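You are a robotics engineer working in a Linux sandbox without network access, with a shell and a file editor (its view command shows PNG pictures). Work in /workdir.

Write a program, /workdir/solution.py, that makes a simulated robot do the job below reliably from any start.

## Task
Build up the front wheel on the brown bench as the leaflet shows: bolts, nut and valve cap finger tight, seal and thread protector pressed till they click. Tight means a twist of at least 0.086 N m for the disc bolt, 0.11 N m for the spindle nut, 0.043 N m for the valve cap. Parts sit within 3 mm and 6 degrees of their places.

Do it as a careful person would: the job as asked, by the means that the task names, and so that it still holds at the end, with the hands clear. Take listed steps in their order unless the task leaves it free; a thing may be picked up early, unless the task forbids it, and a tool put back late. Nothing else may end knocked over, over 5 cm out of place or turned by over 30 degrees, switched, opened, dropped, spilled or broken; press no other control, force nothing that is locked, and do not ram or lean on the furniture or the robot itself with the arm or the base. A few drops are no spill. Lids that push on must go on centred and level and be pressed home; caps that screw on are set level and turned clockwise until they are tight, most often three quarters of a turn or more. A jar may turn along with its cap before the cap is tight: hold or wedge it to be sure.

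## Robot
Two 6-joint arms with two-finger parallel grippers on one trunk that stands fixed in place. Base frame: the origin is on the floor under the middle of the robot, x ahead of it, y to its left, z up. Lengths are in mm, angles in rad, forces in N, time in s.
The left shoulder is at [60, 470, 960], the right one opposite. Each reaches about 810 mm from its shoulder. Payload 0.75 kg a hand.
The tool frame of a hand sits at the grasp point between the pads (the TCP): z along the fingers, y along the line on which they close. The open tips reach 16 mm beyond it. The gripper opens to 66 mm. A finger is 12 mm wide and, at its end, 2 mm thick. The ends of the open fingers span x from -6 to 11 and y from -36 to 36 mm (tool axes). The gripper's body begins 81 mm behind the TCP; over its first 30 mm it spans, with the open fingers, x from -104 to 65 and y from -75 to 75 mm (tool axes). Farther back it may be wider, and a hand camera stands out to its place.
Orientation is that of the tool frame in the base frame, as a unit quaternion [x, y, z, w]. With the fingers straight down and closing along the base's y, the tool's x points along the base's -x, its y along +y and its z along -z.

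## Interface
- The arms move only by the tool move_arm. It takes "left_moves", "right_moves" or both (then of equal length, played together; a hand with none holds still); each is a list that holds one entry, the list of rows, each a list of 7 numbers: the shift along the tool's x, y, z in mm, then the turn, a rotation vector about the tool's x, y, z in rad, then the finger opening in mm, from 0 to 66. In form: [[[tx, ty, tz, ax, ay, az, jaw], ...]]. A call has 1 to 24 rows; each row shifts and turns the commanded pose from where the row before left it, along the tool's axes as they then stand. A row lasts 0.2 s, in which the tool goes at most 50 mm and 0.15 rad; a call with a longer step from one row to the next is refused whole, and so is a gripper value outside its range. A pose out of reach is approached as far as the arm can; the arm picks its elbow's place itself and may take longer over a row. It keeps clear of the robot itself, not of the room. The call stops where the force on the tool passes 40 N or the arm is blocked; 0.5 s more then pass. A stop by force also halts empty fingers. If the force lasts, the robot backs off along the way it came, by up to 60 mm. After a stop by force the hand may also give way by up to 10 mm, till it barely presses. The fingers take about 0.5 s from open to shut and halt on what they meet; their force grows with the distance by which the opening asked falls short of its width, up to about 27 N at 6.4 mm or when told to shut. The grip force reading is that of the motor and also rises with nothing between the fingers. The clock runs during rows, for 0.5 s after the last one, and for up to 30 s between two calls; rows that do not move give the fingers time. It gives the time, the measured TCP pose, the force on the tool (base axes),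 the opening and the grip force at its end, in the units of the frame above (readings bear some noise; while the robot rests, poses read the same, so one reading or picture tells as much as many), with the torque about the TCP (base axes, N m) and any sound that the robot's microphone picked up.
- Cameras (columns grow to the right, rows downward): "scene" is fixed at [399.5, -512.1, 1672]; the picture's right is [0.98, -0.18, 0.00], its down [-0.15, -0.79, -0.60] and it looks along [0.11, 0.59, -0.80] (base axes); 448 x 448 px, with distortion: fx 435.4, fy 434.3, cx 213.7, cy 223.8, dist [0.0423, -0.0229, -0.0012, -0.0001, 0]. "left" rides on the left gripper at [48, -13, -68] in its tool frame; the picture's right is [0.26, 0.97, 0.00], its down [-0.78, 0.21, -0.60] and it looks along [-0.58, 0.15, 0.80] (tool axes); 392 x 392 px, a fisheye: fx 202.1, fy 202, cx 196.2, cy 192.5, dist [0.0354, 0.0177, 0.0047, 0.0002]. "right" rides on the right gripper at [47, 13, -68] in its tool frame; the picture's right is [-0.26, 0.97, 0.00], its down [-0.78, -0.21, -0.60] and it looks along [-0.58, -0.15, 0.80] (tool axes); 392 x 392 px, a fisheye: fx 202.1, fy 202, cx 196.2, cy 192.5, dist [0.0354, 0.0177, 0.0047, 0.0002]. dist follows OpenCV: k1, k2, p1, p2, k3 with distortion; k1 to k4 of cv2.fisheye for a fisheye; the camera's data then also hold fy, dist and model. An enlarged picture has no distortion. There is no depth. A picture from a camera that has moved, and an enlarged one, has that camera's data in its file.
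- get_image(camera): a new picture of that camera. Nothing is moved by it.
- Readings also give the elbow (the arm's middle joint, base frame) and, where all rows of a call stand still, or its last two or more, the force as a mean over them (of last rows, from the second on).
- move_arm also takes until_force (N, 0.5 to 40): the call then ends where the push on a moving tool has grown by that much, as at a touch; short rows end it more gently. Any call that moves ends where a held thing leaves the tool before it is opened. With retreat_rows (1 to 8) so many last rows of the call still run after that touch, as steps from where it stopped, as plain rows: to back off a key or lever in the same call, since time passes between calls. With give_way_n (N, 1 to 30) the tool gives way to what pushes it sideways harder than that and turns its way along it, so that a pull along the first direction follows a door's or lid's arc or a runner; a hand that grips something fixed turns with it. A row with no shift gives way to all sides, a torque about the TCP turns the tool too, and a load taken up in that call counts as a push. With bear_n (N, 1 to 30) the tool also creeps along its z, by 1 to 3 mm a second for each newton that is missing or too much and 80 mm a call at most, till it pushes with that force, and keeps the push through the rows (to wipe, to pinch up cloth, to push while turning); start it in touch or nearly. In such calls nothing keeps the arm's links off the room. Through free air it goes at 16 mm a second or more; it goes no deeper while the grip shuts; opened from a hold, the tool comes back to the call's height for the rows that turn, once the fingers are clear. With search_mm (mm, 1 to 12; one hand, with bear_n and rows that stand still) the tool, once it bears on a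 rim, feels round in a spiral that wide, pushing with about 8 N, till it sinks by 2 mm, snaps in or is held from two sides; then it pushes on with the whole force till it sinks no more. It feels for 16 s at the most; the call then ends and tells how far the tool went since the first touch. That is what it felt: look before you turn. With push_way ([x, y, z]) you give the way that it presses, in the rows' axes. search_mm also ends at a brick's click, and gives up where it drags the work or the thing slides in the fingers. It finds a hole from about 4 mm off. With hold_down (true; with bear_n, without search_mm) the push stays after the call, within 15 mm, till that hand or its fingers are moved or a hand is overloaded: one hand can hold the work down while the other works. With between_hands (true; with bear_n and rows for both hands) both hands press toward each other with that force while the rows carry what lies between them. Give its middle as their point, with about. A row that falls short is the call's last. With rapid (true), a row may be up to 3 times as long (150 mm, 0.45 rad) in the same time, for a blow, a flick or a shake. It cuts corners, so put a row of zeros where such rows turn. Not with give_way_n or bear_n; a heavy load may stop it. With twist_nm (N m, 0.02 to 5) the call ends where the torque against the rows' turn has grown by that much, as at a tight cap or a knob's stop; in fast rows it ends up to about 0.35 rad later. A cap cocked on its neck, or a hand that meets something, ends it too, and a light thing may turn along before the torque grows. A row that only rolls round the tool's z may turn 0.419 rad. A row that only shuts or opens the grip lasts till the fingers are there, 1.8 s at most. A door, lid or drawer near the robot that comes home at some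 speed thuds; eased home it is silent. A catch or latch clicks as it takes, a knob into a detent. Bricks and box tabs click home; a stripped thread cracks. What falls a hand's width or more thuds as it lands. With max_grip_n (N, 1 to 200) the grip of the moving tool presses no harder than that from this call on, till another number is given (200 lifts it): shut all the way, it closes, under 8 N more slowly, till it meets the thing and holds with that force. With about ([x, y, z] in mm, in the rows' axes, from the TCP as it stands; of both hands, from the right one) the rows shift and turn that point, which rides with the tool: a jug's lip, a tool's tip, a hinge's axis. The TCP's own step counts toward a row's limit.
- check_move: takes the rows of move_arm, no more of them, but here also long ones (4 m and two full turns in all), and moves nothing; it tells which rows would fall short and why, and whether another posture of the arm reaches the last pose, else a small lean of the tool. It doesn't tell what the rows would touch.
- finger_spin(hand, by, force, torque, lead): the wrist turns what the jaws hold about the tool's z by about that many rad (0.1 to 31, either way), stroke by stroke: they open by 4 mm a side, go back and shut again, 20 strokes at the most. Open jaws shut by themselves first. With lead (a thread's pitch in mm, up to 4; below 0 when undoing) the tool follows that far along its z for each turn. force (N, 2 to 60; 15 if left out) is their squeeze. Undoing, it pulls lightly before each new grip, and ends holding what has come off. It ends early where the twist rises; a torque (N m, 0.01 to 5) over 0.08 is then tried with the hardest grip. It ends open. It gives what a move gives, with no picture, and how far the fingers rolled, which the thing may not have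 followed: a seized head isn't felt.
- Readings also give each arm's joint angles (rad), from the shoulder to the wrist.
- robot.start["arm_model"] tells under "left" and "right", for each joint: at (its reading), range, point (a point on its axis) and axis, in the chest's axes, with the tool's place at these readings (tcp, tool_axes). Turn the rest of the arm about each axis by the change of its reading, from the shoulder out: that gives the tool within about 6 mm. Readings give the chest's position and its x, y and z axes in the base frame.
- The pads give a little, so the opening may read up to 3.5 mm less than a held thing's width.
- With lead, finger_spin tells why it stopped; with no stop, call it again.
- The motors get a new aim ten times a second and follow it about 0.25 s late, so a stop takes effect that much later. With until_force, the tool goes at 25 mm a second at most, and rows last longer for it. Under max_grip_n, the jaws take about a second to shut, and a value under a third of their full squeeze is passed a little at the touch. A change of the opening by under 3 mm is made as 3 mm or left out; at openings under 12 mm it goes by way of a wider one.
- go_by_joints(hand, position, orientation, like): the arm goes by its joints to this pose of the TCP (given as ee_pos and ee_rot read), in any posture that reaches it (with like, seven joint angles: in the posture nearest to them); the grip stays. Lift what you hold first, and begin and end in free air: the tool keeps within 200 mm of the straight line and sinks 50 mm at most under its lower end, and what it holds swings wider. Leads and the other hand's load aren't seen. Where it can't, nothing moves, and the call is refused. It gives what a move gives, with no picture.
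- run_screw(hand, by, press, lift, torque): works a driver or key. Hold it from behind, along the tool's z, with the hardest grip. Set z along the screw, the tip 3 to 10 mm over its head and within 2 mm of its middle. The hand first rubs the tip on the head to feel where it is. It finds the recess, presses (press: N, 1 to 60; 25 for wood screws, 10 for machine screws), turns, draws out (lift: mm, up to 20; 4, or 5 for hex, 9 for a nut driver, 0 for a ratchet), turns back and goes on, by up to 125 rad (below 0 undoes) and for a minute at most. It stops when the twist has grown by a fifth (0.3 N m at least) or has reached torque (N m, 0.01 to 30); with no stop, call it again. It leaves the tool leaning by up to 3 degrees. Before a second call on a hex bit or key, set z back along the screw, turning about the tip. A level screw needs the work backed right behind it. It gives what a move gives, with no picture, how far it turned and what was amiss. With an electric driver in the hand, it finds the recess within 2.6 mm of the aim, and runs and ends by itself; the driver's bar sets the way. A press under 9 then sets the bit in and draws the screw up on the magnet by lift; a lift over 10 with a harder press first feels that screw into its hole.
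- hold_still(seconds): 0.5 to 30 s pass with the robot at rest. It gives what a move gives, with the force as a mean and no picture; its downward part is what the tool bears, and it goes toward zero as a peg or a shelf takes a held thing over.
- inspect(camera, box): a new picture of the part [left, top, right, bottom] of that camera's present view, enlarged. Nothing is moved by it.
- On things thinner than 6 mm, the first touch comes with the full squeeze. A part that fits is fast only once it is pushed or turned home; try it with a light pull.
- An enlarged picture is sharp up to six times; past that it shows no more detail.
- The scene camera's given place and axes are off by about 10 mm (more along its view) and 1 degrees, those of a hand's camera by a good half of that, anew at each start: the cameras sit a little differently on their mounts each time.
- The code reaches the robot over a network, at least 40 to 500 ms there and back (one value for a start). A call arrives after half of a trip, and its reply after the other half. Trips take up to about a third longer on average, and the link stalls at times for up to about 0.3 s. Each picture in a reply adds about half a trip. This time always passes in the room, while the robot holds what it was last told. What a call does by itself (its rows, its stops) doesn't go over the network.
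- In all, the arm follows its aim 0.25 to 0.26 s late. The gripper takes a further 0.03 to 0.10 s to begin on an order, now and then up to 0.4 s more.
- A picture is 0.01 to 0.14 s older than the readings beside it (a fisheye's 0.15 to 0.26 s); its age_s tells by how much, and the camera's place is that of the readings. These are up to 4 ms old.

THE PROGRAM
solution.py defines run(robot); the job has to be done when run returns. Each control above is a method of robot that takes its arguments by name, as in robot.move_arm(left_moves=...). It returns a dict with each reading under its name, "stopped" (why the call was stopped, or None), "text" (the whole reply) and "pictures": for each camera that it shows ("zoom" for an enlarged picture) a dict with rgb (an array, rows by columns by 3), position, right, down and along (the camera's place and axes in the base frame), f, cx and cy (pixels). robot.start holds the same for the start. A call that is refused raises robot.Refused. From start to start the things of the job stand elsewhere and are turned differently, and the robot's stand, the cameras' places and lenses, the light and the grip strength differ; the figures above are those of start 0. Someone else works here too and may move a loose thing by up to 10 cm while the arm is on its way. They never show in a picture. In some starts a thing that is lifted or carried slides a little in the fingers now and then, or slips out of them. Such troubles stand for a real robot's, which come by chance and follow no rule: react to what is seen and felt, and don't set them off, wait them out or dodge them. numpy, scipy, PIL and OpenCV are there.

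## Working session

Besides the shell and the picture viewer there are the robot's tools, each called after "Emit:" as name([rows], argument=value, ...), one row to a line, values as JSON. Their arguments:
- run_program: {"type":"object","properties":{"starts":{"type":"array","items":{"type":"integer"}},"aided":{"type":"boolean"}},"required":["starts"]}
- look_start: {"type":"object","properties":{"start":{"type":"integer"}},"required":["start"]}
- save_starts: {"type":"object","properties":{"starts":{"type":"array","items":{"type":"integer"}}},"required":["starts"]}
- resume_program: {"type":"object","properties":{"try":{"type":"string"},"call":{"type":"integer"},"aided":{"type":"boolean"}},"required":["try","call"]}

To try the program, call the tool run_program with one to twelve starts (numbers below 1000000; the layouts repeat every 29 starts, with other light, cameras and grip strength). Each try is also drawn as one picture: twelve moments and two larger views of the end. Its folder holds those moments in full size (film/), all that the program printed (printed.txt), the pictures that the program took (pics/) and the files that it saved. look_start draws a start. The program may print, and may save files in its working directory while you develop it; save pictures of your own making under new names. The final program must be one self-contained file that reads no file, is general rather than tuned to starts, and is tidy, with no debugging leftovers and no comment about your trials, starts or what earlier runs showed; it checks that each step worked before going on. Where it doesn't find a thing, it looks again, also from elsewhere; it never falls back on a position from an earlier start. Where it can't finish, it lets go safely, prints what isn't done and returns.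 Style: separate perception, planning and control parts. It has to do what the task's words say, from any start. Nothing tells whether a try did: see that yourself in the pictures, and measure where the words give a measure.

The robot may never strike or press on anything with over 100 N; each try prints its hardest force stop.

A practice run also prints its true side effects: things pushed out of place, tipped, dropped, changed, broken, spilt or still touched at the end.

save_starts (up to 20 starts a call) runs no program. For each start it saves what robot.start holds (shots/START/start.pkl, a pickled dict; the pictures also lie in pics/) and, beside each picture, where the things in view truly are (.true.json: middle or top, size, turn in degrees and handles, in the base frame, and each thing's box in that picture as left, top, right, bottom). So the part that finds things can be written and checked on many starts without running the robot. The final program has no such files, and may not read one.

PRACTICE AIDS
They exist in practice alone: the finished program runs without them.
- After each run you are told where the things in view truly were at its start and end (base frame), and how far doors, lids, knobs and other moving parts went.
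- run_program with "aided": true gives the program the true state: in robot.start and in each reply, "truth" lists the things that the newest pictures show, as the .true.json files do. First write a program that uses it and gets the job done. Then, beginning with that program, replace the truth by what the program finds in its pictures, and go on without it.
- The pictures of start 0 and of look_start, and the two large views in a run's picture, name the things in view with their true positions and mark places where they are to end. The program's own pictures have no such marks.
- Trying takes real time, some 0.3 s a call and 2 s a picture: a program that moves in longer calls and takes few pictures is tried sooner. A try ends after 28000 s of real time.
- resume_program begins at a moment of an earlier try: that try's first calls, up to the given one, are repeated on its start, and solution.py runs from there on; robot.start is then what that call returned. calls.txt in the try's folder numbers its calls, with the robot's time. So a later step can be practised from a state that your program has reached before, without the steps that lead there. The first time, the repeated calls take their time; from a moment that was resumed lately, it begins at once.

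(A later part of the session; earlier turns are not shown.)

```bash
cd /workdir; cat src/b_parts.py src/c_wshapes.py src/e_sight.py
```

```text
# =====================================================================================
# The workplace and the kit (heights over the floor; all else is measured from the spindle)
# =====================================================================================

BENCH, BEARING_TOP, FLANGE, SPIGOT, SPINDLE_TOP = 740.0, 862.0, 865.0, 869.0, 910.0
BOLT_HOLES = np.array([(28, -28, 0), (28, 28, 0), (-28, -28, 0), (-28, 28, 0)], float)
VALVE = np.array([-171.4, -15.0, 877.2 - FLANGE])
DISC_THICKNESS = 3.5
DISC_TOP = FLANGE + DISC_THICKNESS

# Points of the hand, in the tool's frame.
TIP = np.array([3.0, 0.0, 16.2])      # between the middles of the fingertips
TOE = np.array([10.7, 0.0, 17.3])     # between those of their corners that a lean brings lowest
HEEL = np.array([-4.0, 0.0, 17.3])    # the same for a backward lean
PAD = np.array([4.4, 0.0, 11.0])      # where the axis of a held part passes
LENS = np.array([48.0, 0.0, -70.0])   # about where the camera is
SHOULDERS = {"left": (60, 470, 960), "right": (60, -470, 960)}
CAMERA_MOUNTS = {"left": pose(from_rotvec([-0.5434, -0.4183, 1.2642]), [48.3, -12.4, -70.2]),
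                 "right": pose(from_rotvec([-0.4478, -0.5824, 1.7592]), [48.0, 12.6, -67.5])}


def disc_shape():
    """The disc's upper face, without its bolt holes."""
    shape = ring(28.65, 0, count=48) + ring(109.85, 0, count=48)
    for spoke in np.arange(8) * 45 * DEG:
        shape += arc(54.9, spoke + 10 * DEG, spoke + 35 * DEG)
        shape += arc(82.5, spoke + 8 * DEG, spoke + 37 * DEG)
        for side in (-5.95, 5.95):
            shape += line(rot_z(spoke) @ [57, side, 0], rot_z(spoke) @ [80, side, 0], 4)
    return shape


def fingers_shape(opening):
    """The outline of the fingertips as the camera sees it, in the tool's frame."""
    corners = np.array([[7.83, 0.22, 16.47], [-1.89, 0.02, 16.1], [7.9, 1.75, 16.45],
                        [-12.41, 2.87, -13.8], [13.08, 12.26, -8.8]]) + [0, opening / 2, 0]
    return sum((line(*corners[ends] * [1, side, 1]) for side in (-1, 1)
                for ends in ([0, 1], [2, 4], [1, 3])), Shape())


DISC_RINGS = sum((ring(radius, 0, count=48) for radius in (28.65, 54.9, 82.5, 109.85)), Shape())
DISC_SHAPE = sum((ring(4.2, 0, hole, 12) for hole in BOLT_HOLES), disc_shape())
HUB_SHAPE = sum((ring(3.55, 0, hole, 14) for hole in BOLT_HOLES),
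                ring(50, 0, count=80) + ring(5, 45, count=24) + wall(6, 8, 44) + solid(6, -20, 8)
                + solid(28.5, 0, 4))
SPINDLE_SHAPE = ring(5, 45, count=24) + wall(6, 8, 44)


@dataclass(frozen=True, eq=False)
class Kind:
    """A small part. Its frame is in the middle of its underside, with any flats facing along y."""
    name: str
    shape: Shape
    width: float
    height: float
    toe: float              # height at which the fingers end when they hold it
    flats: bool = False
    squeeze: float = 0.0    # the opening that is asked for to hold it
    underside: Shape = field(default_factory=Shape)     # what shows only once it is lifted


TUBE = Kind("distance tube", ring(9.5, 60) + ring(6.8, 60) + wall(9.35, 0, 60) + ring(9.4, 0),
            19, 60, 46)
BEARING = Kind("ball bearing", ring(6.1, 12) + ring(9.5, 12) + ring(15.5, 12) + ring(17.8, 12),
               37, 12, 4, underside=ring(18.5, 0.7) + wall(18.5, 0.7, 11.5))
SEAL = Kind("dust seal", ring(17.4, 7.8) + ring(11.7, 7.8) + ring(18.3, 7.2) + ring(18.3, 1)
            + solid(18.3, 1, 7.2), 36.6, 7.8, 1.3, squeeze=29)
BOLT = Kind("disc bolt", hexagon(12, 24) + ring(8.3, 15.3) + solid(6.5, 15.3, 24),
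            12, 24, 16.5, flats=True,
            underside=wall(4, 1, 14) + ring(8.3, 14) + solid(8.3, 14, 15.3))
COLLAR = Kind("short collar", ring(10.1, 21.5) + ring(6.4, 21.5) + wall(10.5, 0, 21.5)
              + ring(10.5, 0), 21, 21.5, 10)
WASHER = Kind("washer", ring(13, 2.5) + ring(6.4, 2.5), 26, 2.5, -4)
NUT = Kind("spindle nut", hexagon(19, 10) + ring(6.2, 10), 19, 10, 1.8, flats=True,
           underside=hexagon(19, 0.2) + hexagon_ridges(19, 0, 10) + solid(9.4, 0.2, 10))
CAP = Kind("valve cap", ring(4, 15.2) + wall(6, 0, 13.2) + ring(6, 0), 12, 15.2, 4)
PROTECTOR = Kind("thread protector", ring(6, 16) + wall(9.6, 0, 12.9) + ring(9.6, 0), 19.2, 16, 4)
STEM = Kind("valve", ring(3, 15) + wall(3.8, 0, 14.2), 7.6, 15, 0)

# How high the underside of each part is once it's home.
SEATS = {TUBE: 790, BEARING: 850, SEAL: 862, BOLT: 854.5, COLLAR: 862, WASHER: 884, NUT: 886.7,
         CAP: 868.8, PROTECTOR: 900}


@dataclass(frozen=True)
class Thread:
    catch: float            # height of the part's underside where the thread takes it
    pitch: float
    toe: float              # height on the part at which the fingers end when they turn it
    pinch: float            # opening asked: the fingers slip at two to three times the twist needed


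THREADS = {BOLT: Thread(862, 1.25, 15.8, 4), NUT: Thread(894, 1.25, 2.8, 15),
           CAP: Thread(871, 0.8, 4.5, 7)}


@dataclass(frozen=True)
class Signs:
    """What gives a kind of part away on the bench."""
    rings: tuple            # radii of the edges round its top
    patch: float            # radius at which its top has the tint
    hue: float = None       # from 0 for red through yellow to green; None for grey
    count: int = 1
    rest: float = 0.0       # how high over the bench its holder keeps it


KIT = {TUBE: Signs((6.8, 9.3), 8), BEARING: Signs((9.5, 15.5, 18), 12.5, 16 * DEG),
       SEAL: Signs((11.4, 18.2), 15), BOLT: Signs((6.3,), 3, 75 * DEG, count=4, rest=6),
       COLLAR: Signs((6.4, 10.1), 8.2), WASHER: Signs((6.4, 13), 10, rest=14),
       NUT: Signs((6.2, 10), 7.8), CAP: Signs((6,), 2, 150 * DEG),
       PROTECTOR: Signs((9.6,), 4, 3 * DEG)}
DROPPED_KIT = {**KIT, WASHER: replace(KIT[WASHER], rest=0)}
DISC_REST = BENCH + 19.75       # the disc's upper face as it lies on its rest


@dataclass(frozen=True)
class Lying:
    """How a kind of part lies on its side."""
    shape: Shape
    middle: float           # its height over the bench
    girth: float
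    tilt: float = 90 * DEG
    reversible: bool = False

    @property
    def leans(self):
        """The leans, reckoned from its axis, of the grips with which it can be stood up."""
        return self.tilt - np.array([37, 40, 43]) * DEG


LYING = {TUBE: Lying(sleeve(9.5, 6.8, 60), 9.5, 19, reversible=True),
         COLLAR: Lying(sleeve(10.5, 6.4, 21.5), 10.5, 21, reversible=True),
         BOLT: Lying(BOLT.shape + BOLT.underside + ring(3, 0) + hexagon_ridges(12, 15.3, 24),
                     8.8, 16.6, 103 * DEG),
         CAP: Lying(CAP.shape + ring(4, 0), 6, 12),
         PROTECTOR: Lying(PROTECTOR.shape + ring(6, 0), 9.6, 19.2)}


def lying_pose(kind, middle, turn):
    """The pose of a part that lies on the bench with its top toward this heading."""
    axes = rot_z(turn) @ rot_y(LYING[kind].tilt) @ rot_z(kind.flats * 30 * DEG)
    middle = [middle[0], middle[1], BENCH + LYING[kind].middle]
    return pose(axes, middle - kind.height / 2 * axes[:, 2])


@dataclass(eq=False)
class Part:
    """One of the things of a kind, with its pose as last seen."""
    kind: Kind
    pose: np.ndarray
    landmark: object = None
    stand: object = None    # what it is set in or on, if not the bench

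    @property
    def place(self):
        return self.pose[:3, 3]

    @property
    def middle(self):
        return apply(self.pose, self.kind.height / 2 * UP)

    @property
    def top(self):
        return apply(self.pose, self.kind.height * UP)

    @property
    def lying(self):
        return self.pose[2, 2] < 0.5


# =====================================================================================
# Perception: looking at things with a hand's camera
# =====================================================================================

FINGER_HULL = np.array([[9, -1, 17], [-3, -1, 17], [9, 3, 17], [26, 4.5, -40], [-35, 0, -70],
                        [30, 37, -40], [-35, 42, -75], [28, 6, -60], [-20, 0, -85]])
FINGER_FACES = np.array([[0, 0, 1, -16.3], [0, -1, -0.095, 1.85], [0, 1, 0.41, -8.4],
                         [-1, 0, 0.35, -7.6], [1, 0, 0.3, -12.8]])
SPINDLE_FACES = np.vstack([np.c_[level(SIXTHS), np.full(6, -6.5)], [0, 0, 1, FLANGE - SPINDLE_TOP]])
STANDING = [6, 6, 2.5, 0.02, 0.02, 0.1]     # how far a standing part may be from where it's sought
TOPPLED = [3, 3, 3, 0.1, 0.03, 0.1]
BENCH_TINT = np.array([0.23, 0.2])          # logs of its red to green and green to blue
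SEATED = [1, 1, 1, 0.01, 0.01, 0.1]
IN_HAND = np.array([1, 0.6, 1, 0.015, 0.04, 0.08])


def is_tinted(own, bench, hue):
    """Which colours have this hue, judged by the bench's colour beside them. Glare pales them."""
    tint = (BENCH_TINT - np.diff(np.log((own + 8.0) / (bench + 8.0)))) @ [1, 1j]
    if hue is None:
        return np.abs(tint) < 0.22
    slack = np.where(own.max(-1) > 245, 2, 1)
    return (np.abs(tint) > 0.35 / slack) & (np.abs(wrap(np.angle(tint) - hue)) < 22 * DEG * slack)


def has_tint(picture, top, signs):
    """Whether the top of a part that would be at this place has the right colour."""
    own, bench = (picture.colour(top + radius * level(np.arange(24) * 15 * DEG))
                  for radius in (signs.patch, 27))
    return own is not None and bench is not None and is_tinted(own, bench, signs.hue)


def spot_tints(picture, cell, reach):
    """Kinds and middles of the patches that have the colour and the size of a lying part."""
    steps = np.arange(-reach - 40, reach + 41)
    places = cell + np.stack(np.meshgrid(steps, steps, 9), -1)[:, :, 0]
    pixels = picture.pixels(places)
    view, free = picture.sample(picture.rgb, pixels), picture.sample(picture.free, pixels) > 0.5
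    own, bench = cv2.medianBlur(view, 3), cv2.medianBlur(view, 71)
    for kind in LYING:
        patches = (is_tinted(own, bench, KIT[kind].hue) & free).astype(np.uint8)
        patches = cv2.morphologyEx(patches, cv2.MORPH_CLOSE, np.ones((3, 3)))
        patches = cv2.morphologyEx(patches, cv2.MORPH_OPEN, np.ones((5, 5)))
        count, labels = cv2.connectedComponents(patches)
        for patch in (places[labels == label] for label in range(1, count)):
            if (0.4 < len(patch) / (kind.width * kind.height) < 2
                    and length(patch.mean(0) - cell) < reach):
                yield kind, patch.mean(0)


def streak_heading(picture, middle, half):
    """The heading along which the shading changes least, as it does along a lying cylinder."""
    steps = np.linspace(-half, half, 25)
    places = middle + np.stack(np.meshgrid(steps, steps, 0), -1)[:, :, 0]
    along_y, along_x = np.gradient(picture.sample(picture.tone, picture.pixels(places)), axis=(0, 1))
    slopes = ((along_x + 1j * along_y) ** 2).mean(-1)
    return np.angle(-(slopes / np.sqrt(np.abs(slopes) + 1)).sum()) / 2


def lying_as_seen(picture, kind, fit):
    middle = picture.on_level(Part(kind, fit.pose).middle, BENCH + LYING[kind].middle)
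    return lying_pose(kind, middle, heading(fit.pose[:3, 2]))


def guess_lying(picture, kind, middle):
    """The part that lies about there, on the plain bench, if the picture bears that out, or None."""
    turns = np.arange(24) * 15 * DEG
    around = np.log(picture.sample(picture.rgb, picture.pixels(middle + 27 * level(turns))) + 8.0)
    if np.mean(around[:, 0] - around[:, 2] > BENCH_TINT.sum() / 3) < 0.5:
        return None
    if not kind.flats:
        turns = streak_heading(picture, middle, 0.3 * kind.width) + turns[::12]
    fit = search_shape(picture, LYING[kind].shape, [lying_pose(kind, middle, a) for a in turns], 7,
                       TOPPLED, tries=8)
    return Part(kind, lying_as_seen(picture, kind, fit)) if fit.good(0.45, 0.7) else None


def guess_disc(picture, middle):
    """The best fit of the disc's round edges, at any tilt, about the line of sight to a place."""
    view, spots, eye = copy(picture), [], picture.camera[:3, 3]
    tilts = [n * 15 * DEG * level(a) for n in range(4)
             for a in np.linspace(0, 2 * np.pi, max(1, 6 * n), endpoint=False)]
    for tilt, depth in product(tilts, range(-90, 91, 15)):
        frame = pose(from_rotvec(tilt), middle + depth * unit(middle - eye))
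        view.camera = inverse(frame) @ picture.camera
        for place, score in spot_rings(view, np.zeros(3), 110, (28.65, 54.9, 82.5), 2.5, 1):
            guess = frame @ pose(at=place)
            spots.append((score * (guess[:3, 2] @ unit(eye - guess[:3, 3]) > 0.4), guess))
    spots.sort(key=lambda spot: -spot[0])
    return max((fit_shape(picture, DISC_RINGS, guess, [10, 10, 10, 0.2, 0.2, 0.01],
                          (6, 5, 4, 3, 2, 2, 1.5, 1)) for _, guess in spots[:24]),
               key=lambda fit: fit.support * min(fit.in_view, 0.6))


def likeliest_parts(found, discs):
    """Of all that might be parts, the best ones: no more than the kit has, and one to a place."""
    parts = []
    for _, part in sorted(found, key=lambda item: -item[0]):
        fellows = [other for other in parts if other.kind is part.kind]
        in_one_rack = all(part.lying or other.lying or length(part.place - other.place) < 130
                          for other in fellows)
        if (len(fellows) < KIT[part.kind].count and in_one_rack
                and all(length((part.middle - other.middle)[:2]) > 26 for other in parts)
                and all(length(part.place[:2] - disc[:2, 3]) > 110 for disc in discs)):
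            parts.append(part)
    return parts


def fit_held(picture, shape, tool, hold):
    """The fit of a part between the pads, where it may have slid or swivelled."""
    def extent(guess):
        pixels = outline(picture, shape, inverse(picture.camera) @ guess)[1]
        return len(np.unique(np.round(pixels / picture.scale_at(guess[:3, 3])), axis=0))

    def weighed(fit):       # seen edge-on, a ring would match any straight line
        return replace(fit, support=fit.support * min(1, 1.1 * extent(fit.pose) / usual))

    usual = max(extent(tool @ hold), 42)
    best = weighed(fit_shape(picture, shape, tool @ hold, IN_HAND / 4, (5, 3, 2, 2, 1.5, 1, 1)))
    if best.support < 0.8:
        across = unit(np.cross(PAD - LENS, [0, 1, 0]))
        slid = [tool @ shifted(turned(hold, rot_y(a * DEG), PAD), s * across + d * unit(PAD - LENS))
                for a, s, d in product(range(-20, 21, 5), np.arange(-8, 8, 0.5), (-6, -3, 0, 3, 6))]
        slid.sort(key=lambda guess: -edge_score(picture, shape, guess))
        other = max((weighed(fit_shape(picture, shape, guess, IN_HAND))
                     for guess in [best.pose] + slid[:6]), key=lambda fit: fit.support)
        if other.support > max(best.support + 0.12, 0.6):
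            return other
    return best


def least_slid(seen, before, point, eye):
    """The pose of a held part that shows like the seen one and is the likeliest after the last."""
    shifts = np.arange(-9, 9, 0.1)[:, None] * unit(apply(seen, point) - eye)
    slides = apply(inverse(before), apply(seen, point) + shifts) - point
    costs = length(slides[:, :2]) ** 2 + 2 * np.log1p((slides[:, 2] / 0.85) ** 2)
    return shifted(seen, shifts[costs.argmin()])


class Eye:
    """The camera on one hand."""

    def __init__(self, robot, arm):
        self.robot, self.arm, self.side = robot, arm, arm.side
        self.calibration = arm.calibration
        self.lens = Picture(robot.get_image(camera=self.side)["pictures"][self.side])

    def aimed(self, picture):
        """The picture with its camera's pose by the latest calibration."""
        joints = self.calibration.joints_at(self.side, picture)
        picture.camera = (self.calibration.true_tool(self.side, joints)
                          @ self.calibration.mounts[self.side])
        return picture

    def look(self, point, radius, beyond_fingers=True):
        """An enlarged picture of what lies round this point."""
        self.arm.come_to_rest()
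        mount, size = self.calibration.mounts[self.side], self.lens.size
        self.lens.camera = self.arm.tool @ mount
        half = self.lens.data["f"] * np.arctan(radius / length(point - self.lens.camera[:3, 3]))
        half = np.clip(half, size / 12, size / 2 - 1)
        middle = np.clip(self.lens.pixels(point), half, size - half)
        box = [round(v) for v in (*(middle - half), *(middle + half))]
        reply = self.robot.inspect(camera=self.side, box=box)
        picture = self.aimed(Picture(reply["pictures"]["zoom"]))
        for side in (-1, 1) * beyond_fingers:
            hull = (FINGER_HULL + [0, self.arm.width / 2, 0]) * [1, side, 1]
            picture.hide(apply(picture.camera @ inverse(mount), hull))
        if beyond_fingers and len(self.arm.load) and not self.arm.weight:
            picture.hide(apply(picture.camera @ inverse(mount), self.arm.load), 6)
        self.picture = picture
        return picture

    def look_between_fingers(self, point, radius):
        picture = self.look(point, radius, beyond_fingers=False)
        for side in (-1, 1):
            finger = pose(np.diag([1, side, 1]), [0, -self.arm.width / 2, 0])
            picture.screens.append(FINGER_FACES @ finger @ self.calibration.mounts[self.side])
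        return picture

    def look_at_fingers(self):
        """A picture that is cut out alike every time."""
        self.arm.come_to_rest()
        return self.look(self.arm.tool[:3, 3], 80, beyond_fingers=False)

    def check_fingers(self, pictures, support):
        """Learns how the camera sits on its mount from the open fingers, dark in all pictures."""
        picture = Picture({**pictures[0].data, "rgb": np.max([p.rgb for p in pictures], 0)})
        picture.camera = self.calibration.mounts[self.side]
        guesses = [pose(at=depth * unit(TIP - picture.camera[:3, 3])) for depth in range(-34, 35, 2)]
        fit = search_shape(picture, fingers_shape(self.arm.OPEN), guesses, 18,
                           [8, 8, 8, 0.012, 0.012, 0.012], tries=8)
        if fit.good(support):
            self.calibration.mounts[self.side] = inverse(fit.from_camera)
        return fit.good(support)

    def find_hub(self, middle, reach):
        """The fit of the bare hub somewhere round this place, or None."""
        picture = self.look(middle, reach + 50)
        spots = [spot for scale in (0.94, 1, 1.06) for spot in
                 spot_rings(picture, middle, reach, scale * np.array([50, 28.5, 19]), 1.2, 2)]
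        for place, _ in sorted(spots, key=lambda spot: -spot[1])[:4]:
            guesses = [pose(rot_z(turn * DEG), place + depth * unit(place - picture.camera[:3, 3]))
                       for turn, depth in product(range(-42, 45, 6), (-24, -12, 0, 12, 24))]
            fit = self.check_hub(HUB_SHAPE, guesses, 5)
            if fit is not None:
                return fit
        return None

    def check_hub(self, shape, guesses, reach):
        """The fit of the hub within reach of the guesses, or None."""
        picture = self.look(guesses[0][:3, 3] + 10 * UP, 58 + reach)
        sight = unit(guesses[0][:3, 3] - picture.camera[:3, 3])
        guesses = [shifted(turned(guess, from_rotvec(roll * reach / 700 * sight), guess[:3, 3]),
                           depth * reach / 3 * sight)
                   for guess, depth, roll in product(guesses, (0, -1, 1), (0, -1, 1))]
        fit = search_shape(picture, shape, guesses, reach, [10, 10, 10, 0.05, 0.05, 0.05], tries=8)
        return fit if fit.good(0.7, 0.5) else None

    def find_parts(self, picture, cell, known=(), kit=KIT):
        """What may be parts, other than the known posts, in a picture of a patch of the bench."""
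        found = []
        for x, y, radius, top in known:
            if length(cell[:2] - [x, y]) < 150:
                picture.hide(post_points((x, y), radius, BENCH, top, 2))
        for kind, signs in kit.items():
            tops = cell + (signs.rest + kind.height) * UP
            for top, score in spot_rings(picture, tops, 72, signs.rings, 0.6, signs.count + 2):
                if score > 0.25 and has_tint(picture, top, signs):
                    part = Part(kind, pose(at=top - kind.height * UP))
                    fit = self.fit_part(part, 4)
                    if fit.good(0.5, 0.7):
                        part.pose = upright(fit.pose, part.place)
                        found.append((score + fit.support + kind.width / 100, part))
        guesses = [guess_lying(picture, *spot) for spot in spot_tints(picture, cell, 72)]
        for part in filter(None, guesses):
            fit = self.fit_part(part, 4)
            say("lying?", part.kind.name, part.middle, fit.support, fit.in_view)
            if fit.good(0.5 if kit is DROPPED_KIT else 0.6, 0.7):
                part.pose = lying_as_seen(self.picture, part.kind, fit)
                found.append((2 * fit.support, part))
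        return found

    def find_disc(self, picture, cell):
        """The pose of the disc if it lies on its rest in this patch of the bench, or None."""
        middle = np.array([cell[0], cell[1], DISC_REST])
        for place, score in spot_rings(picture, middle, 72, (28.65, 54.9), 1.2, 1):
            if score > 0.25:
                return self.check_disc([pose(rot_z(a * DEG), place) for a in range(-45, 45, 3)], 6)
        return None

    def find_fallen_disc(self, middle):
        """The pose of the disc if it has come to lie about there, at whatever tilt, or None."""
        fit = guess_disc(self.look(middle, 190), middle)
        say("fallen?", fit.pose[:3, 3], tilt_of(fit.pose) / DEG, fit.support, fit.in_view)
        if not fit.good(0.5):
            return None
        return self.check_disc([fit.pose @ pose(rot_z(a * DEG)) for a in range(-45, 45, 3)], 4)

    def fit_part(self, part, reach):
        kind = part.kind
        picture = self.look(part.middle, 0.6 * max(kind.width, kind.height) + reach + 8)
        shape, slack, turns = kind.shape, STANDING, range(-30, 30, 10) if kind.flats else [0]
        if part.lying:
            shape, slack, turns = LYING[kind].shape, TOPPLED, [*range(-16, 17, 8)]
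            turns += [turn + 180 for turn in turns if reach > 10 and not LYING[kind].reversible]
        guesses = [turned(part.pose, rot_z(turn * DEG), part.middle) for turn in turns]
        return search_shape(picture, shape, guesses, reach, slack, tries=8 if part.lying else 4)

    def check_part(self, part, reach, support=0.5):
        """Looks for a part near its last place; a sighting refines that and the calibration."""
        kind, fit, picture = part.kind, self.fit_part(part, reach), self.picture
        if not fit.good(support - 0.1 * part.lying):
            return False
        if part.lying:
            part.pose = lying_as_seen(picture, kind, fit)
            return True
        top = picture.on_level(apply(fit.pose, kind.height * UP), part.top[2])
        if reach > 10 and not (fit.good(0.8) or has_tint(picture, top, KIT[kind])):
            return False
        if part.landmark is None or length(top - part.top) > 4:
            part.landmark = self.calibration.new_landmark(upright(fit.pose, top - kind.height * UP),
                                                          [9, 9, 0.4, 0.01, 0.01, 0.1])
        self.calibration.add(self.side, picture, part.landmark, fit, size_doubt=0.02)
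        part.pose = self.calibration.landmarks[part.landmark]
        return True

    def check_held(self, kind, hold):
        """The pose in the tool's frame of a part that was last known to have this one, or None."""
        tool = self.arm.tool
        picture = self.look_between_fingers(apply(tool @ hold, kind.height / 2 * UP),
                                            0.6 * max(kind.width, kind.height) + 12)
        shape = kind.shape + kind.underside
        if kind.squeeze:
            shape = shape.narrowed(min(1, (self.arm.width + 1.6) / kind.width))
        if kind is BOLT:
            wheel = self.arm.planner.room.wheel
            picture.screens.append(SPINDLE_FACES @ inverse(wheel) @ picture.camera)
        fit = fit_held(picture, shape, tool, hold)
        if kind.width < 15 or kind.squeeze:     # its size in the picture doesn't tell how far it is
            fit.pose = least_slid(fit.pose, tool @ hold, kind.height / 2 * UP, picture.camera[:3, 3])
        return inverse(tool) @ fit.pose if fit.good(0.5, 0.3) else None

    def check_height(self, part, low, high):
        """Finds how high on its axis a part sits that has been set on the wheel."""
        kind, heights, axis = part.kind, np.arange(low, high, 0.5), part.place * [1, 1, 0]
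        picture = self.look_between_fingers(axis + (heights.mean() + kind.height / 2) * UP,
                                            0.6 * max(kind.width, kind.height + high - low) + 8)
        shape = (kind.shape + kind.underside).above(min(SPIGOT - low, kind.height - 1)
                                                    if kind is not BOLT else 15)
        if kind not in (BOLT, CAP, PROTECTOR):
            shape += solid(6, kind.height, SPINDLE_TOP - heights.mean())
        if high + kind.height < SPIGOT:
            picture.keep(apply(pose(at=axis), ring(18.5, SPIGOT).edges[:, :3]))
        turns = np.arange(-6, 6) * 5 * DEG if kind.flats else [0]
        guesses = [pose(rot_z(a), axis + z * UP) for a, z in product(turns, heights)]
        fit = search_shape(picture, shape, guesses, 0.5, SEATED, tries=8)
        top, eye = apply(fit.pose, kind.height * UP), picture.camera[:3, 3]
        z = eye[2] - (eye - top)[2] * length((eye - axis)[:2]) / length((eye - top)[:2])
        if kind is BEARING:     # it is seen steeply, and its size in the picture tells more
            z = top[2]
        say("height", kind.name, z - kind.height, fit.pose[:3, 3] - axis, heading(fit.pose[:3, 0]) / DEG, fit.support, fit.in_view)
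        seen = fit.good({BOLT: 0.68, SEAL: 0.45}.get(kind, 0.58), 0.2)
        if seen:
            part.pose = pose(at=axis + (z - kind.height) * UP)
        return seen

    def check_disc(self, guesses, reach):
        """The pose of the disc's upper face near one of the guesses, or None."""
        picture = self.look(guesses[0][:3, 3], 100)
        fit = search_shape(picture, DISC_SHAPE, guesses, reach, [5, 5, 5, 0.1, 0.1, 0.1], tries=12)
        fit = fit_shape(picture, DISC_SHAPE, fit.pose, [5, 5, 5, 0.1, 0.1, 0.1])
        return fit.pose if fit.good(0.6, 0.25) else None

    def find_disc_on_hub(self, wheel):
        """The pose of the disc round the spindle, level or tipped off the spigot, or None."""
        seat = wheel @ pose(at=DISC_THICKNESS * UP)
        offsets = [r * level(a) for r, count in ((0, 1), (8, 6), (16, 12))
                   for a in np.arange(count) * 2 * np.pi / count]
        guesses = [seat @ pose(from_rotvec(tip * DEG * np.cross(UP, unit(offset))) @ rot_z(a * DEG),
                               offset + 3 * length(unit(offset)) * UP)
                   for offset, tip, a in product(offsets, (0, 3, 6), range(-16, 17, 4))
                   if offset.any() or not tip]
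        disc = self.check_disc(guesses, 5)
        if disc is None or length(disc[:3, 3] - seat[:3, 3]) > 2.5:
            return disc
        spindle = fit_shape(self.picture, SPINDLE_SHAPE, wheel, [1, 1, 0.01, 1e-3, 1e-3, 1e-3])
        error = (spindle.pose - wheel)[:3, 3] * spindle.good()
        say("spindle", error, spindle.support, (disc - seat)[:3, 3])
        return pose(disc[:3, :3], self.picture.on_level(disc[:3, 3], seat[2, 3]) - error)
```

```bash
cd /workdir; cat dev/rig.py dev/main.py; cat dev/show.py dev/mv.py; ls runs | tail -15
```

```text
"""dev harness: logs calls, pictures and fits; checkpoints"""
from core import *
import core, zlib, io, traceback
LOG=[];KINDS={'tube':TUBE,'bearing':BEARING,'seal':SEAL,'bolt':BOLT,'collar':COLLAR,'washer':WASHER,'nut':NUT,'cap':CAP,'protector':PROTECTOR}
def start_no(): return int(''.join(ch for ch in os.getcwd().split('start')[-1].split('_')[0] if ch.isdigit()))
def where():
    f=sys._getframe(2);n=[]
    while f and f.f_code.co_name!='run': n.append(f.f_code.co_name);f=f.f_back
    return '/'.join(x for x in n[::-1] if x not in('send','command','follow','approach','<lambda>','call','logged'))
class Proxy:
    def __init__(s,robot,n=0): s._r,s.n,s.start,s.Refused,s.t=robot,n,robot.start,robot.Refused,robot.start.get('time_s',0);Proxy.me=s
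    def __getattr__(s,name):
        def call(**k):
            s.n+=1;w=where()
            if s.t>float(open('/workdir/dev/tmax').read()): raise RuntimeError('time cap')
            try: r=getattr(s._r,name)(**k)
            except s.Refused as e: LOG.append(dict(kind='refused',n=s.n,t=s.t,where=w,text=str(e)));say('refused',w[-40:],str(e)[:90]);raise
            s.t=r.get('time_s',s.t);s.truth=r.get('truth');s.reply=r
            if name in('inspect','get_image'):
                d=list(r['pictures'].values())[0];LOG.append(dict(kind='pic',n=s.n,t=s.t,where=w,h=k['camera'],id=id(d['rgb']),p={**d,'rgb':cv2.imencode('.jpg',d['rgb'],[cv2.IMWRITE_JPEG_QUALITY,92])[1]},truth=s.truth,fits=[]))
            else:
                LOG.append(dict(kind='move',n=s.n,t=s.t,where=w,name=name,args=k,r={a:b for a,b in r.items() if a not in('pictures','truth','text')}))
                if r['stopped'] or r.get('heard'): say('>>',w[-40:],str(r['stopped'])[:80],r.get('heard') or '')
            return r
        return call
def say(*a,loud=False):
    t=f'[{Proxy.me.n} {Proxy.me.t:.0f}s] '+' '.join('%.2f'%x if isinstance(x,float) else str(x) for x in a)
    open('said.txt','a').write(t+'\n')
    if loud or a[0]=='CHECKPOINT': print(t)
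core.say=say
def entry(picture): return next((e for e in LOG[::-1] if e.get('id')==id(picture.rgb)),None)
_ss=core.search_shape
def _search(picture,shape,*a,**k):
    f=_ss(picture,shape,*a,**k);e=entry(picture)
    if e is None: e=dict(kind='pic',n=Proxy.me.n,t=Proxy.me.t,where='check_fingers/x',h='x',p={**picture.data,'rgb':cv2.imencode('.png',picture.rgb)[1]},fits=[]) if hasattr(Proxy,'me') else {};LOG.append(e)
    if e: e['fits'].append((shape.edges.astype(np.float32),shape.walls,shape.solids,f.from_camera,f.support,f.in_view))
    return f
core.search_shape=search_shape=_search
_fh=core.fit_held
def _held(picture,shape,tool,hold):
    f=_fh(picture,shape,tool,hold);e=entry(picture)
    if e: e['fits'].append((shape.edges.astype(np.float32),shape.walls,shape.solids,f.from_camera,f.support,f.in_view));e.update(hold=hold)
    return f
core.fit_held=_held
_look=Eye.look
def logged(s,X,*a,**k):
    p=_look(s,X,*a,**k);entry(p).update(camera=p.camera,free=zlib.compress(np.packbits(p.free>.5).tobytes()),w=s.arm.width,tool=s.arm.tool,at=np.array(X));return p
Eye.look=logged
_read=Arm.read
def read(s,r):
    if s.side+'_ee_pos' not in r: r=s.robot.hold_still(seconds=.5)
    _read(s,r)
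    if LOG and LOG[-1]['kind']=='move' and hasattr(s,'goal'): LOG[-1].update(h=s.side,tool=s.tool,goal=s.goal,q=s.joints,aim=s.linkage.joints(s.aim),lag=s.lag.copy(),push=s.push.copy())
    return r
Arm.read=read
class P(pickle.Pickler):
    def persistent_id(s,o): return 'robot' if isinstance(o,Proxy) else o.name if isinstance(o,Kind) else None
class U(pickle.Unpickler):
    def persistent_load(s,i): return getattr(Proxy,'me',None) if i=='robot' else next(k for k in vars(core).values() if isinstance(k,Kind) and k.name==i)
def checkpoint(shop,name):
    shop.left.arm.wait();P(open(f'state_{Proxy.me.n}.pkl','wb')).dump(shop);say('CHECKPOINT',name)
def state(run,n='*'): return U(open(sorted(glob.glob(f'/workdir/runs/{run}/state_{n}.pkl'),key=os.path.getmtime)[-1],'rb')).load()
def restore(run,n): Proxy.me.n=n;return state(run,n)
def guarded(f):
    def run(robot):
        t0=time.process_time()
        try: f(Proxy(robot))
        except Exception: say(' < '.join(f'{f.name}:{f.lineno}' for f in traceback.extract_tb(sys.exc_info()[2])[:0:-1]),repr(sys.exc_info()[1]),loud=True)
        pickle.dump(LOG,open('log.pkl','wb'));say('end; cpu',round(time.process_time()-t0))
    return run
def picture_of(e):
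    p=Picture({**e['p'],'rgb':cv2.imdecode(e['p']['rgb'],1)})
    if 'camera' in e: p.camera=e['camera'];p.free=np.unpackbits(np.frombuffer(zlib.decompress(e['free']),np.uint8) if isinstance(e['free'],bytes) else e['free'])[:p.free.size].reshape(p.free.shape).astype(np.float32)
    if 'between_fingers' in e['where'] or 'check_held' in e['where']: p.screens=[FINGER_FACES@pose(np.diag([1,s,1]),[0,-e['w']/2,0])@inverse(e['tool'])@e['camera'] for s in(-1,1)]
    return p
def kind_of(name): return next((k for n,k in KINDS.items() if name.endswith(n)),None)
def true_parts(st): return [Part(kind_of(t['name']),pose(rot_z((t['yaw']+90)*DEG),[*t['centre'][:2],{BOLT:746,WASHER:754}.get(kind_of(t['name']),740)])) for n,t in things(st) if kind_of(t['name'])]
def things(st):
    from plan1 import things;return things(st%29)
def tr(name,truth=None): return [(t['centre'],t['yaw'],t['tilt'],t['foot_top_z']) for t in truth or Proxy.me.truth or [] if name in t['name']]
def scene(X,radius):
    sc=Picture(pickle.load(open(f'/workdir/shots/{start_no()%29}/start.pkl','rb'))['pictures']['scene']);X=np.array(X,float)
    hw=max(sc.scale_at(X)*radius,20);uv=np.clip(sc.pixels(X),hw,448-hw);Proxy.me.inspect(camera='scene',box=[int(v) for v in (*(uv-hw),*(uv+hw))])
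def true_room(st):
    room=Room();room.wheel=pose(at=[*HUBS[st%29],865.]);hub=room.hub;parts=true_parts(st)
    for p in parts: room.note(p)
    room.posts['hub']=[(*hub[:2],50,869),(*hub[:2],6,910),(hub[0]-171.4,hub[1]-15,4,877.2)]
    return room,hub,parts
def checkpoint(shop,name):
    shop.left.arm.wait();shop.stage=name;shop.t=Proxy.me.t;P(open(f'state_{Proxy.me.n}.pkl','wb')).dump(shop);say('cp',name)
def auto(robot):
    """the workshop of the checkpoint at which this try resumes, or a new one"""
    if robot.start['time_s']<1: shop=Workshop(robot);shop.stage=None;return shop
    for f in sorted(glob.glob(f'/workdir/runs/0[4-9]*_start{start_no()}/state_*.pkl')+glob.glob(f'/workdir/runs/[1-9]*_start{start_no()}/state_*.pkl'))[::-1]:
        shop=U(open(f,'rb')).load()
        if np.abs(shop.left.arm.posture-robot.start['left_joint angles']).max()<.01 and abs(getattr(shop,'t',0)-robot.start['time_s'])<.6:
            robot.n=int(f.split('_')[-1][:-4]);return shop
def stages(shop,steps):
    names=[None]+[n for n,_ in steps]
    for n,f in steps[names.index(shop.stage):]:
        for k in range(3):
            try: f();break
            except Lost as e:
                say('TROUBLE',n,e,loud=True)
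                if k==2: raise
                shop.recover(e)
        checkpoint(shop,n)
_say=say
def say(*a,loud=False):
    if a[0]=='TROUBLE':
        a=a+('@'+'<'.join(f.name for f in traceback.extract_tb(a[1].__traceback__)[:0:-1][:4]),);say.n=getattr(say,'n',0)+1
        pickle.dump(LOG,open('log.pkl','wb'))
        if say.n>int(open('/workdir/dev/maxtrouble').read()): _say(*a,loud=True);raise RuntimeError('dev stop')
    if a[0]=='height': a=a+([(t[3][0],t[1]) for t in tr(a[1].split()[-1]) if t[3][0]>780],)
    _say(*a,loud=loud)
core.say=say
import sys; sys.path.insert(0,'/workdir/dev')
from rig import *
@guarded
def run(robot):
    shop=Workshop(robot);S=leaflet(shop)
    for i,(n,f) in enumerate(S):
        t=carry_out(shop,f)
        if t: raise t
        checkpoint(shop,i)
    shop.clear_hands();[h.park() for h in shop.hands];print('ALL DONE')
# show.py RUN cols size [words in where] [a:b slice] [n1-n2 call range]
from rig import *
import re
run=sys.argv[1] if sys.argv[1]!='last' else os.path.basename(sorted(glob.glob('/workdir/runs/*'))[-1])
A=sys.argv[4:];sl=[t for t in A if ':' in t];rg=[tuple(map(int,t.split('-'))) for t in A if re.fullmatch(r'\d+-\d+',t)];tags=[t for t in A if t[0].isalpha()]
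ims=[]
for run in run.split(','):
  L=[e for e in load(run) if e['kind']=='pic' and 'dist' not in e['p'] and (not tags or any(t in e['where']+e['h'] for t in tags)) and (not rg or any(a<=e['n']<=b for a,b in rg))]
  if sl: L=eval('L['+sl[0]+']')
  for e in L:
    p=picture_of(e);F=sorted(e['fits'],key=lambda f:-f[4])[:1]
    im=draw(p,[(Shape(f[0].astype(float),*f[1:3]),p.camera@f[3]) for f in F if not os.environ.get('RAW')],1)
    im=cv2.resize(im,(int(sys.argv[3]),)*2,interpolation=cv2.INTER_AREA);cv2.putText(im,f"{e['n']}{e['h'][0]} {([''] + e['where'].split('/'))[-2].replace('check_','')} "+' '.join('%.2f'%f[4] for f in F),(2,12),0,.4,(255,255,0));ims.append(im)
sheet(ims,int(sys.argv[2]))
# mv.py RUN a b [thing]: the moves between two calls, toe from the hub
from rig import *
run=sys.argv[1] if sys.argv[1]!='last' else os.path.basename(sorted(glob.glob('/workdir/runs/*'))[-1]);a,b=map(int,sys.argv[2:4])
hub=state('*_start'+run.split('start')[1]).room.hub*[1,1,0];np.set_printoptions(precision=1);last=None
for e in load(run):
    if a<=e['n']<=b and e['kind']=='move' and 'tool' in e and e['name']!='hold_still' and not('approach' in e['where'] or 'settle' in e['where'] and e['name']=='move_arm' and not os.environ.get('ALL')):
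        h=e['h'];print(e['n'],e['where'][-16:],apply(e['tool'],TOE)-hub,'g',apply(e['goal'],TOE)-hub,'y%d l%d'%(yaw_of(e['tool'])/DEG,lean_of(e['tool'])/DEG),e['r'][h+'_gripper_width'],np.round(e['r'][h+'_wrist_force']),(e['r']['stopped'] or '')[:50],e['r'].get('heard') or '')
    elif a<=e['n']<=b and e['kind']=='pic' and sys.argv[4:] and e.get('truth'):
        t=[(list(np.round(np.array(t[0])-hub)),t[1],t[2]) for t in tr(sys.argv[4],e['truth']) if t[0][2]>780 or sys.argv[5:]]
        if t!=last: print(e['n'],str(t).replace('np.float64',''))
        last=t
064_start96
064_start97
064_start99
065_start116
065_start117
065_start118
065_start120
065_start121
065_start123
065_start124
065_start126
065_start127
065_start141
065_start142
065_start144
```

```bash
cd /workdir/dev; grep -n "" ../runs/065_start120/said.txt | sed -n '/cp 4/,$p' | cut -c1-170 | head -50; python3 show.py 065_start120 4 330 670-712; ls ../runs/065_start120/ ../runs/065_start120/film
```

```text
87:[666 882s] cp 4
88:[669 884s] wheel [ 0.06 -0.07  0.  ] 0.03 0.88
89:[669 884s] plan (158, -1, 35, 0, 11, 4, 3.2, 1.19)
90:[678 898s] take [-0.56  0.22  0.4 ]
91:[685 916s] over 24.50 [-0.74 -0.   -0.  ] 
92:[687 920s] >> carry_out/fit/bring/set_down/settle/move stopped in row 6 (left hand): the held thing left the tool; the commanded pose i 
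93:[688 921s] TROUBLE the brake disc isn't in the fingers @check_grip<carry<set_down<bring
94:[720 964s] fallen? [711.86 397.8  894.38] 30.36 0.46 1.00
95:[723 971s] fallen? [606.61 429.59 883.38] 45.68 0.37 0.97
96:[726 978s] fallen? [737.29 325.82 879.21] 3.22 0.38 0.95
97:[729 984s] fallen? [601.29 155.63 874.44] 27.95 0.45 0.97
98:[732 991s] fallen? [712.45 425.56 853.93] 31.03 0.35 0.97
99:[735 998s] fallen? [671.54 458.04 842.89] 50.35 0.43 0.95
100:[738 1004s] fallen? [486.77 292.35 857.89] 28.80 0.42 0.98
101:[741 1012s] fallen? [596.21 139.75 883.93] 31.23 0.38 0.64
102:[744 1020s] fallen? [504.66 187.32 912.02] 25.11 0.43 0.96
103:[747 1026s] fallen? [648.87 121.82 811.02] 31.36 0.40 1.00
104:[750 1035s] fallen? [549.36 451.29 914.88] 39.12 0.43 0.85
105:[753 1042s] fallen? [633.95 531.25 799.23] 32.01 0.20 0.80
106:[756 1049s] fallen? [549.46 510.46 793.32] 48.97 0.17 0.87
107:[759 1058s] fallen? [491.13 189.11 900.69] 16.68 0.38 0.89
108:[762 1066s] fallen? [393.27 692.42 781.17] 18.43 0.21 0.91
109:[765 1074s] fallen? [784.87 717.65 859.92] 13.50 0.17 0.81
110:[768 1080s] fallen? [622.26 716.14 929.41] 47.27 0.20 0.65
111:[771 1087s] fallen? [436.58 728.76 653.8 ] 41.06 0.17 1.00
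112:[774 1094s] fallen? [842.34 391.42 780.44] 17.07 0.42 1.00
113:[777 1101s] fallen? [539.04 375.   858.24] 44.13 0.36 0.94
114:[780 1109s] fallen? [783.52 242.58 816.42] 28.02 0.39 1.00
115:[783 1116s] fallen? [539.68 173.42 840.25] 15.56 0.39 0.99
116:[786 1124s] fallen? [684.91 411.66 896.14] 30.29 0.39 0.90
117:[789 1130s] fallen? [665.9  446.16 898.26] 42.90 0.45 0.98
118:[792 1135s] fallen? [479.12 332.17 888.2 ] 2.07 0.47 0.98
119:[795 1142s] fallen? [649.15 110.61 819.92] 11.96 0.33 0.89
120:[798 1148s] fallen? [501.32 211.33 901.71] 46.82 0.48 0.94
121:[801 1154s] fallen? [643.17 116.28 822.27] 15.20 0.40 1.00
122:[804 1161s] fallen? [495.28 379.94 872.49] 48.24 0.37 0.78
123:[807 1168s] fallen? [669.03 513.68 794.87] 46.16 0.17 0.83
124:[810 1174s] fallen? [577.01 538.26 861.42] 33.10 0.34 0.70
125:[813 1182s] fallen? [532.74 194.4  965.68] 29.13 0.39 0.60
126:[817 1192s] fallen? [404.59 714.87 754.02] 11.35 0.21 0.99
127:[820 1198s] fallen? [755.62 701.31 877.64] 30.16 0.28 0.69
128:[823 1205s] fallen? [515.87 649.11 856.74] 26.88 0.17 0.66
129:[826 1210s] fallen? [380.02 735.28 703.49] 48.21 0.17 1.00
130:[829 1217s] fallen? [686.71 372.87 872.08] 13.65 0.42 1.00
131:[832 1225s] fallen? [623.2  390.58 895.36] 18.20 0.45 1.00
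132:[835 1233s] fallen? [717.2  292.62 910.63] 17.03 0.37 0.97
133:[838 1239s] fallen? [557.9  189.36 823.91] 44.72 0.32 0.96
134:[841 1248s] fallen? [760.96 378.14 855.32] 13.43 0.46 0.89
135:[844 1256s] fallen? [693.98 455.97 844.38] 46.23 0.44 0.93
136:[847 1263s] fallen? [553.57 389.33 876.62] 25.89 0.47 0.88
../runs/065_start120/:
calls.txt
film
film.png
log.pkl
pics
printed.txt
said.txt
solution.py
state_280.pkl
state_355.pkl
state_608.pkl
state_666.pkl
state_86.pkl

../runs/065_start120/film:
00_0s.png
01_46s.png
02_91s.png
03_150s.png
04_209s.png
05_321s.png
06_444s.png
07_642s.png
08_753s.png
09_930s.png
10_1093s.png
11_1347s.png
```

View /tmp/m.png

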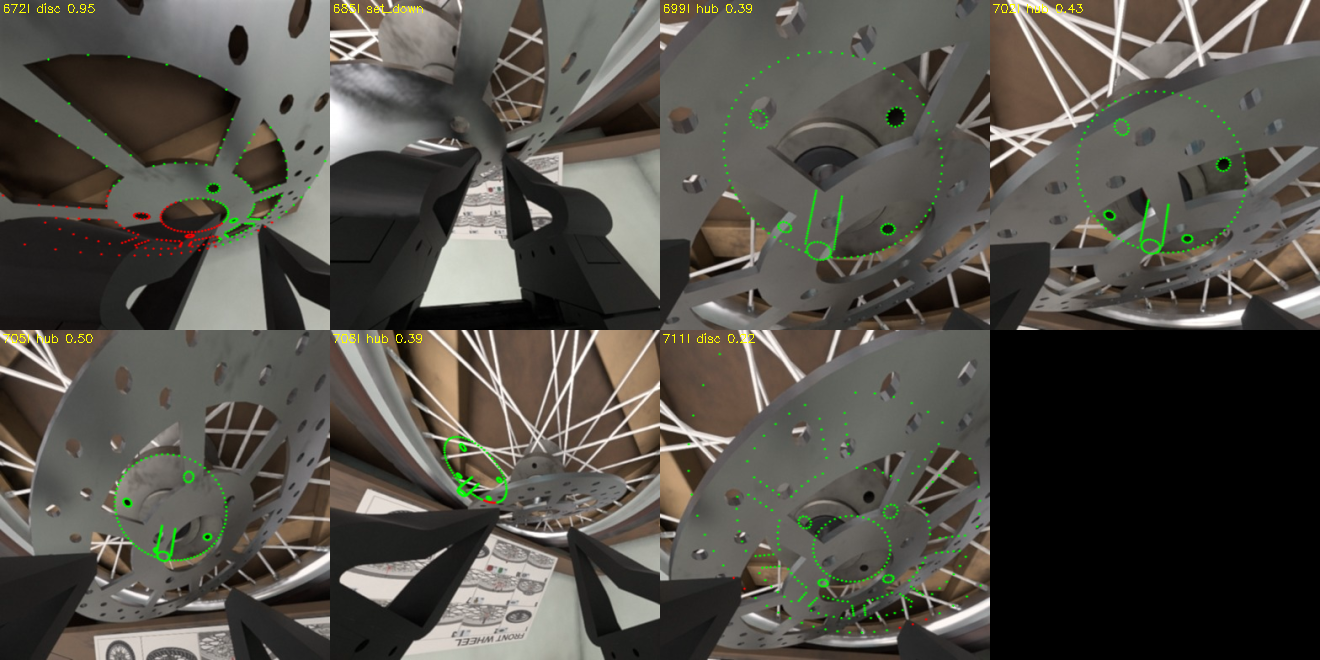

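```bash
cd /workdir/dev; RAW=1 python3 show.py 065_start120 4 330 711-745; cp /tmp/m.png /tmp/m1.png; python3 - <<EOF
from PIL import Image
im=Image.open('/workdir/runs/065_start120/film.png');print(im.size)
w,h=im.size
im.crop((0,h-w//2,w,h)).save('/tmp/m2.png')
EOF
python3 mv.py 065_start120 678 696
```

```text
(1280, 1000)
678 ring/take/settle [-255.1  443.9  747.8] g [-254.5  443.7  747.4] y62 l35 32.6 [-12.  -4.   8.]  
679 /bring/take/grip [-254.8  444.2  747.8] g [-254.5  443.7  747.4] y62 l35 24.8 [-9. -2.  8.]  
680 /bring/lift/move [-255.2  443.   784.7] g [-254.5  443.7  787.4] y61 l34 24.8 [ 13.   4. -18.]  
681 g/set_down/carry [-201.   362.6  915. ] g [ 19.   44.6 928.2] y43 l33 24.5 [  3.  -1. -15.]  
682 g/set_down/carry [-12.   87.9 937.4] g [ 19.   44.6 928.2] y-13 l34 24.5 [-17.   5.  -8.]  
683 g/set_down/carry [ 18.2  44.6 928.2] g [ 19.   44.6 928.2] y-22 l34 24.5 [-5.  0. -2.]  
688 settle/move/rest [ 24.7  41.9 900.7] g [ 22.7  42.  897.9] y-20 l37 0.0 [ 7. -2. -4.]  
689 hdraw/relax/move [ 25.2  42.4 901. ] g [ 24.7  41.9 900.7] y-20 l37 0.0 [ 1. -1. -2.]  
690 ds/withdraw/grip [ 25.3  42.4 901.2] g [ 24.7  41.9 900.7] y-20 l37 9.9 [ 1. -0. -1.]  
691 thdraw/rise/move [ 24.3  41.2 934.2] g [ 24.7  41.9 933.5] y-21 l37 9.9 [ 2. -1. -9.]  
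692 ds/withdraw/grip [ 24.5  41.8 935.7] g [ 24.7  41.9 933.5] y-20 l37 66.0 [ 6. -1. -6.]  
693 hdraw/relax/move [-287.5 -746.5  995.9] g [-294.  -749.2  999. ] y0 l9 66.0 [-10.  -1.  -4.]  
694 ds/withdraw/grip [-286.8 -746.6  995.7] g [-294.  -749.2  999. ] y0 l9 66.0 [-9. -1. -4.]  
695 ds/withdraw/grip [-286.8 -746.6  995.7] g [-294.  -749.2  999. ] y0 l9 66.0 [-9. -2. -3.]  
696 /use/park/travel [-292.7 -748.7  997.1] g [-300.  -751.9 1000. ] y0 l9 66.0 [11. -0.  2.]  
```

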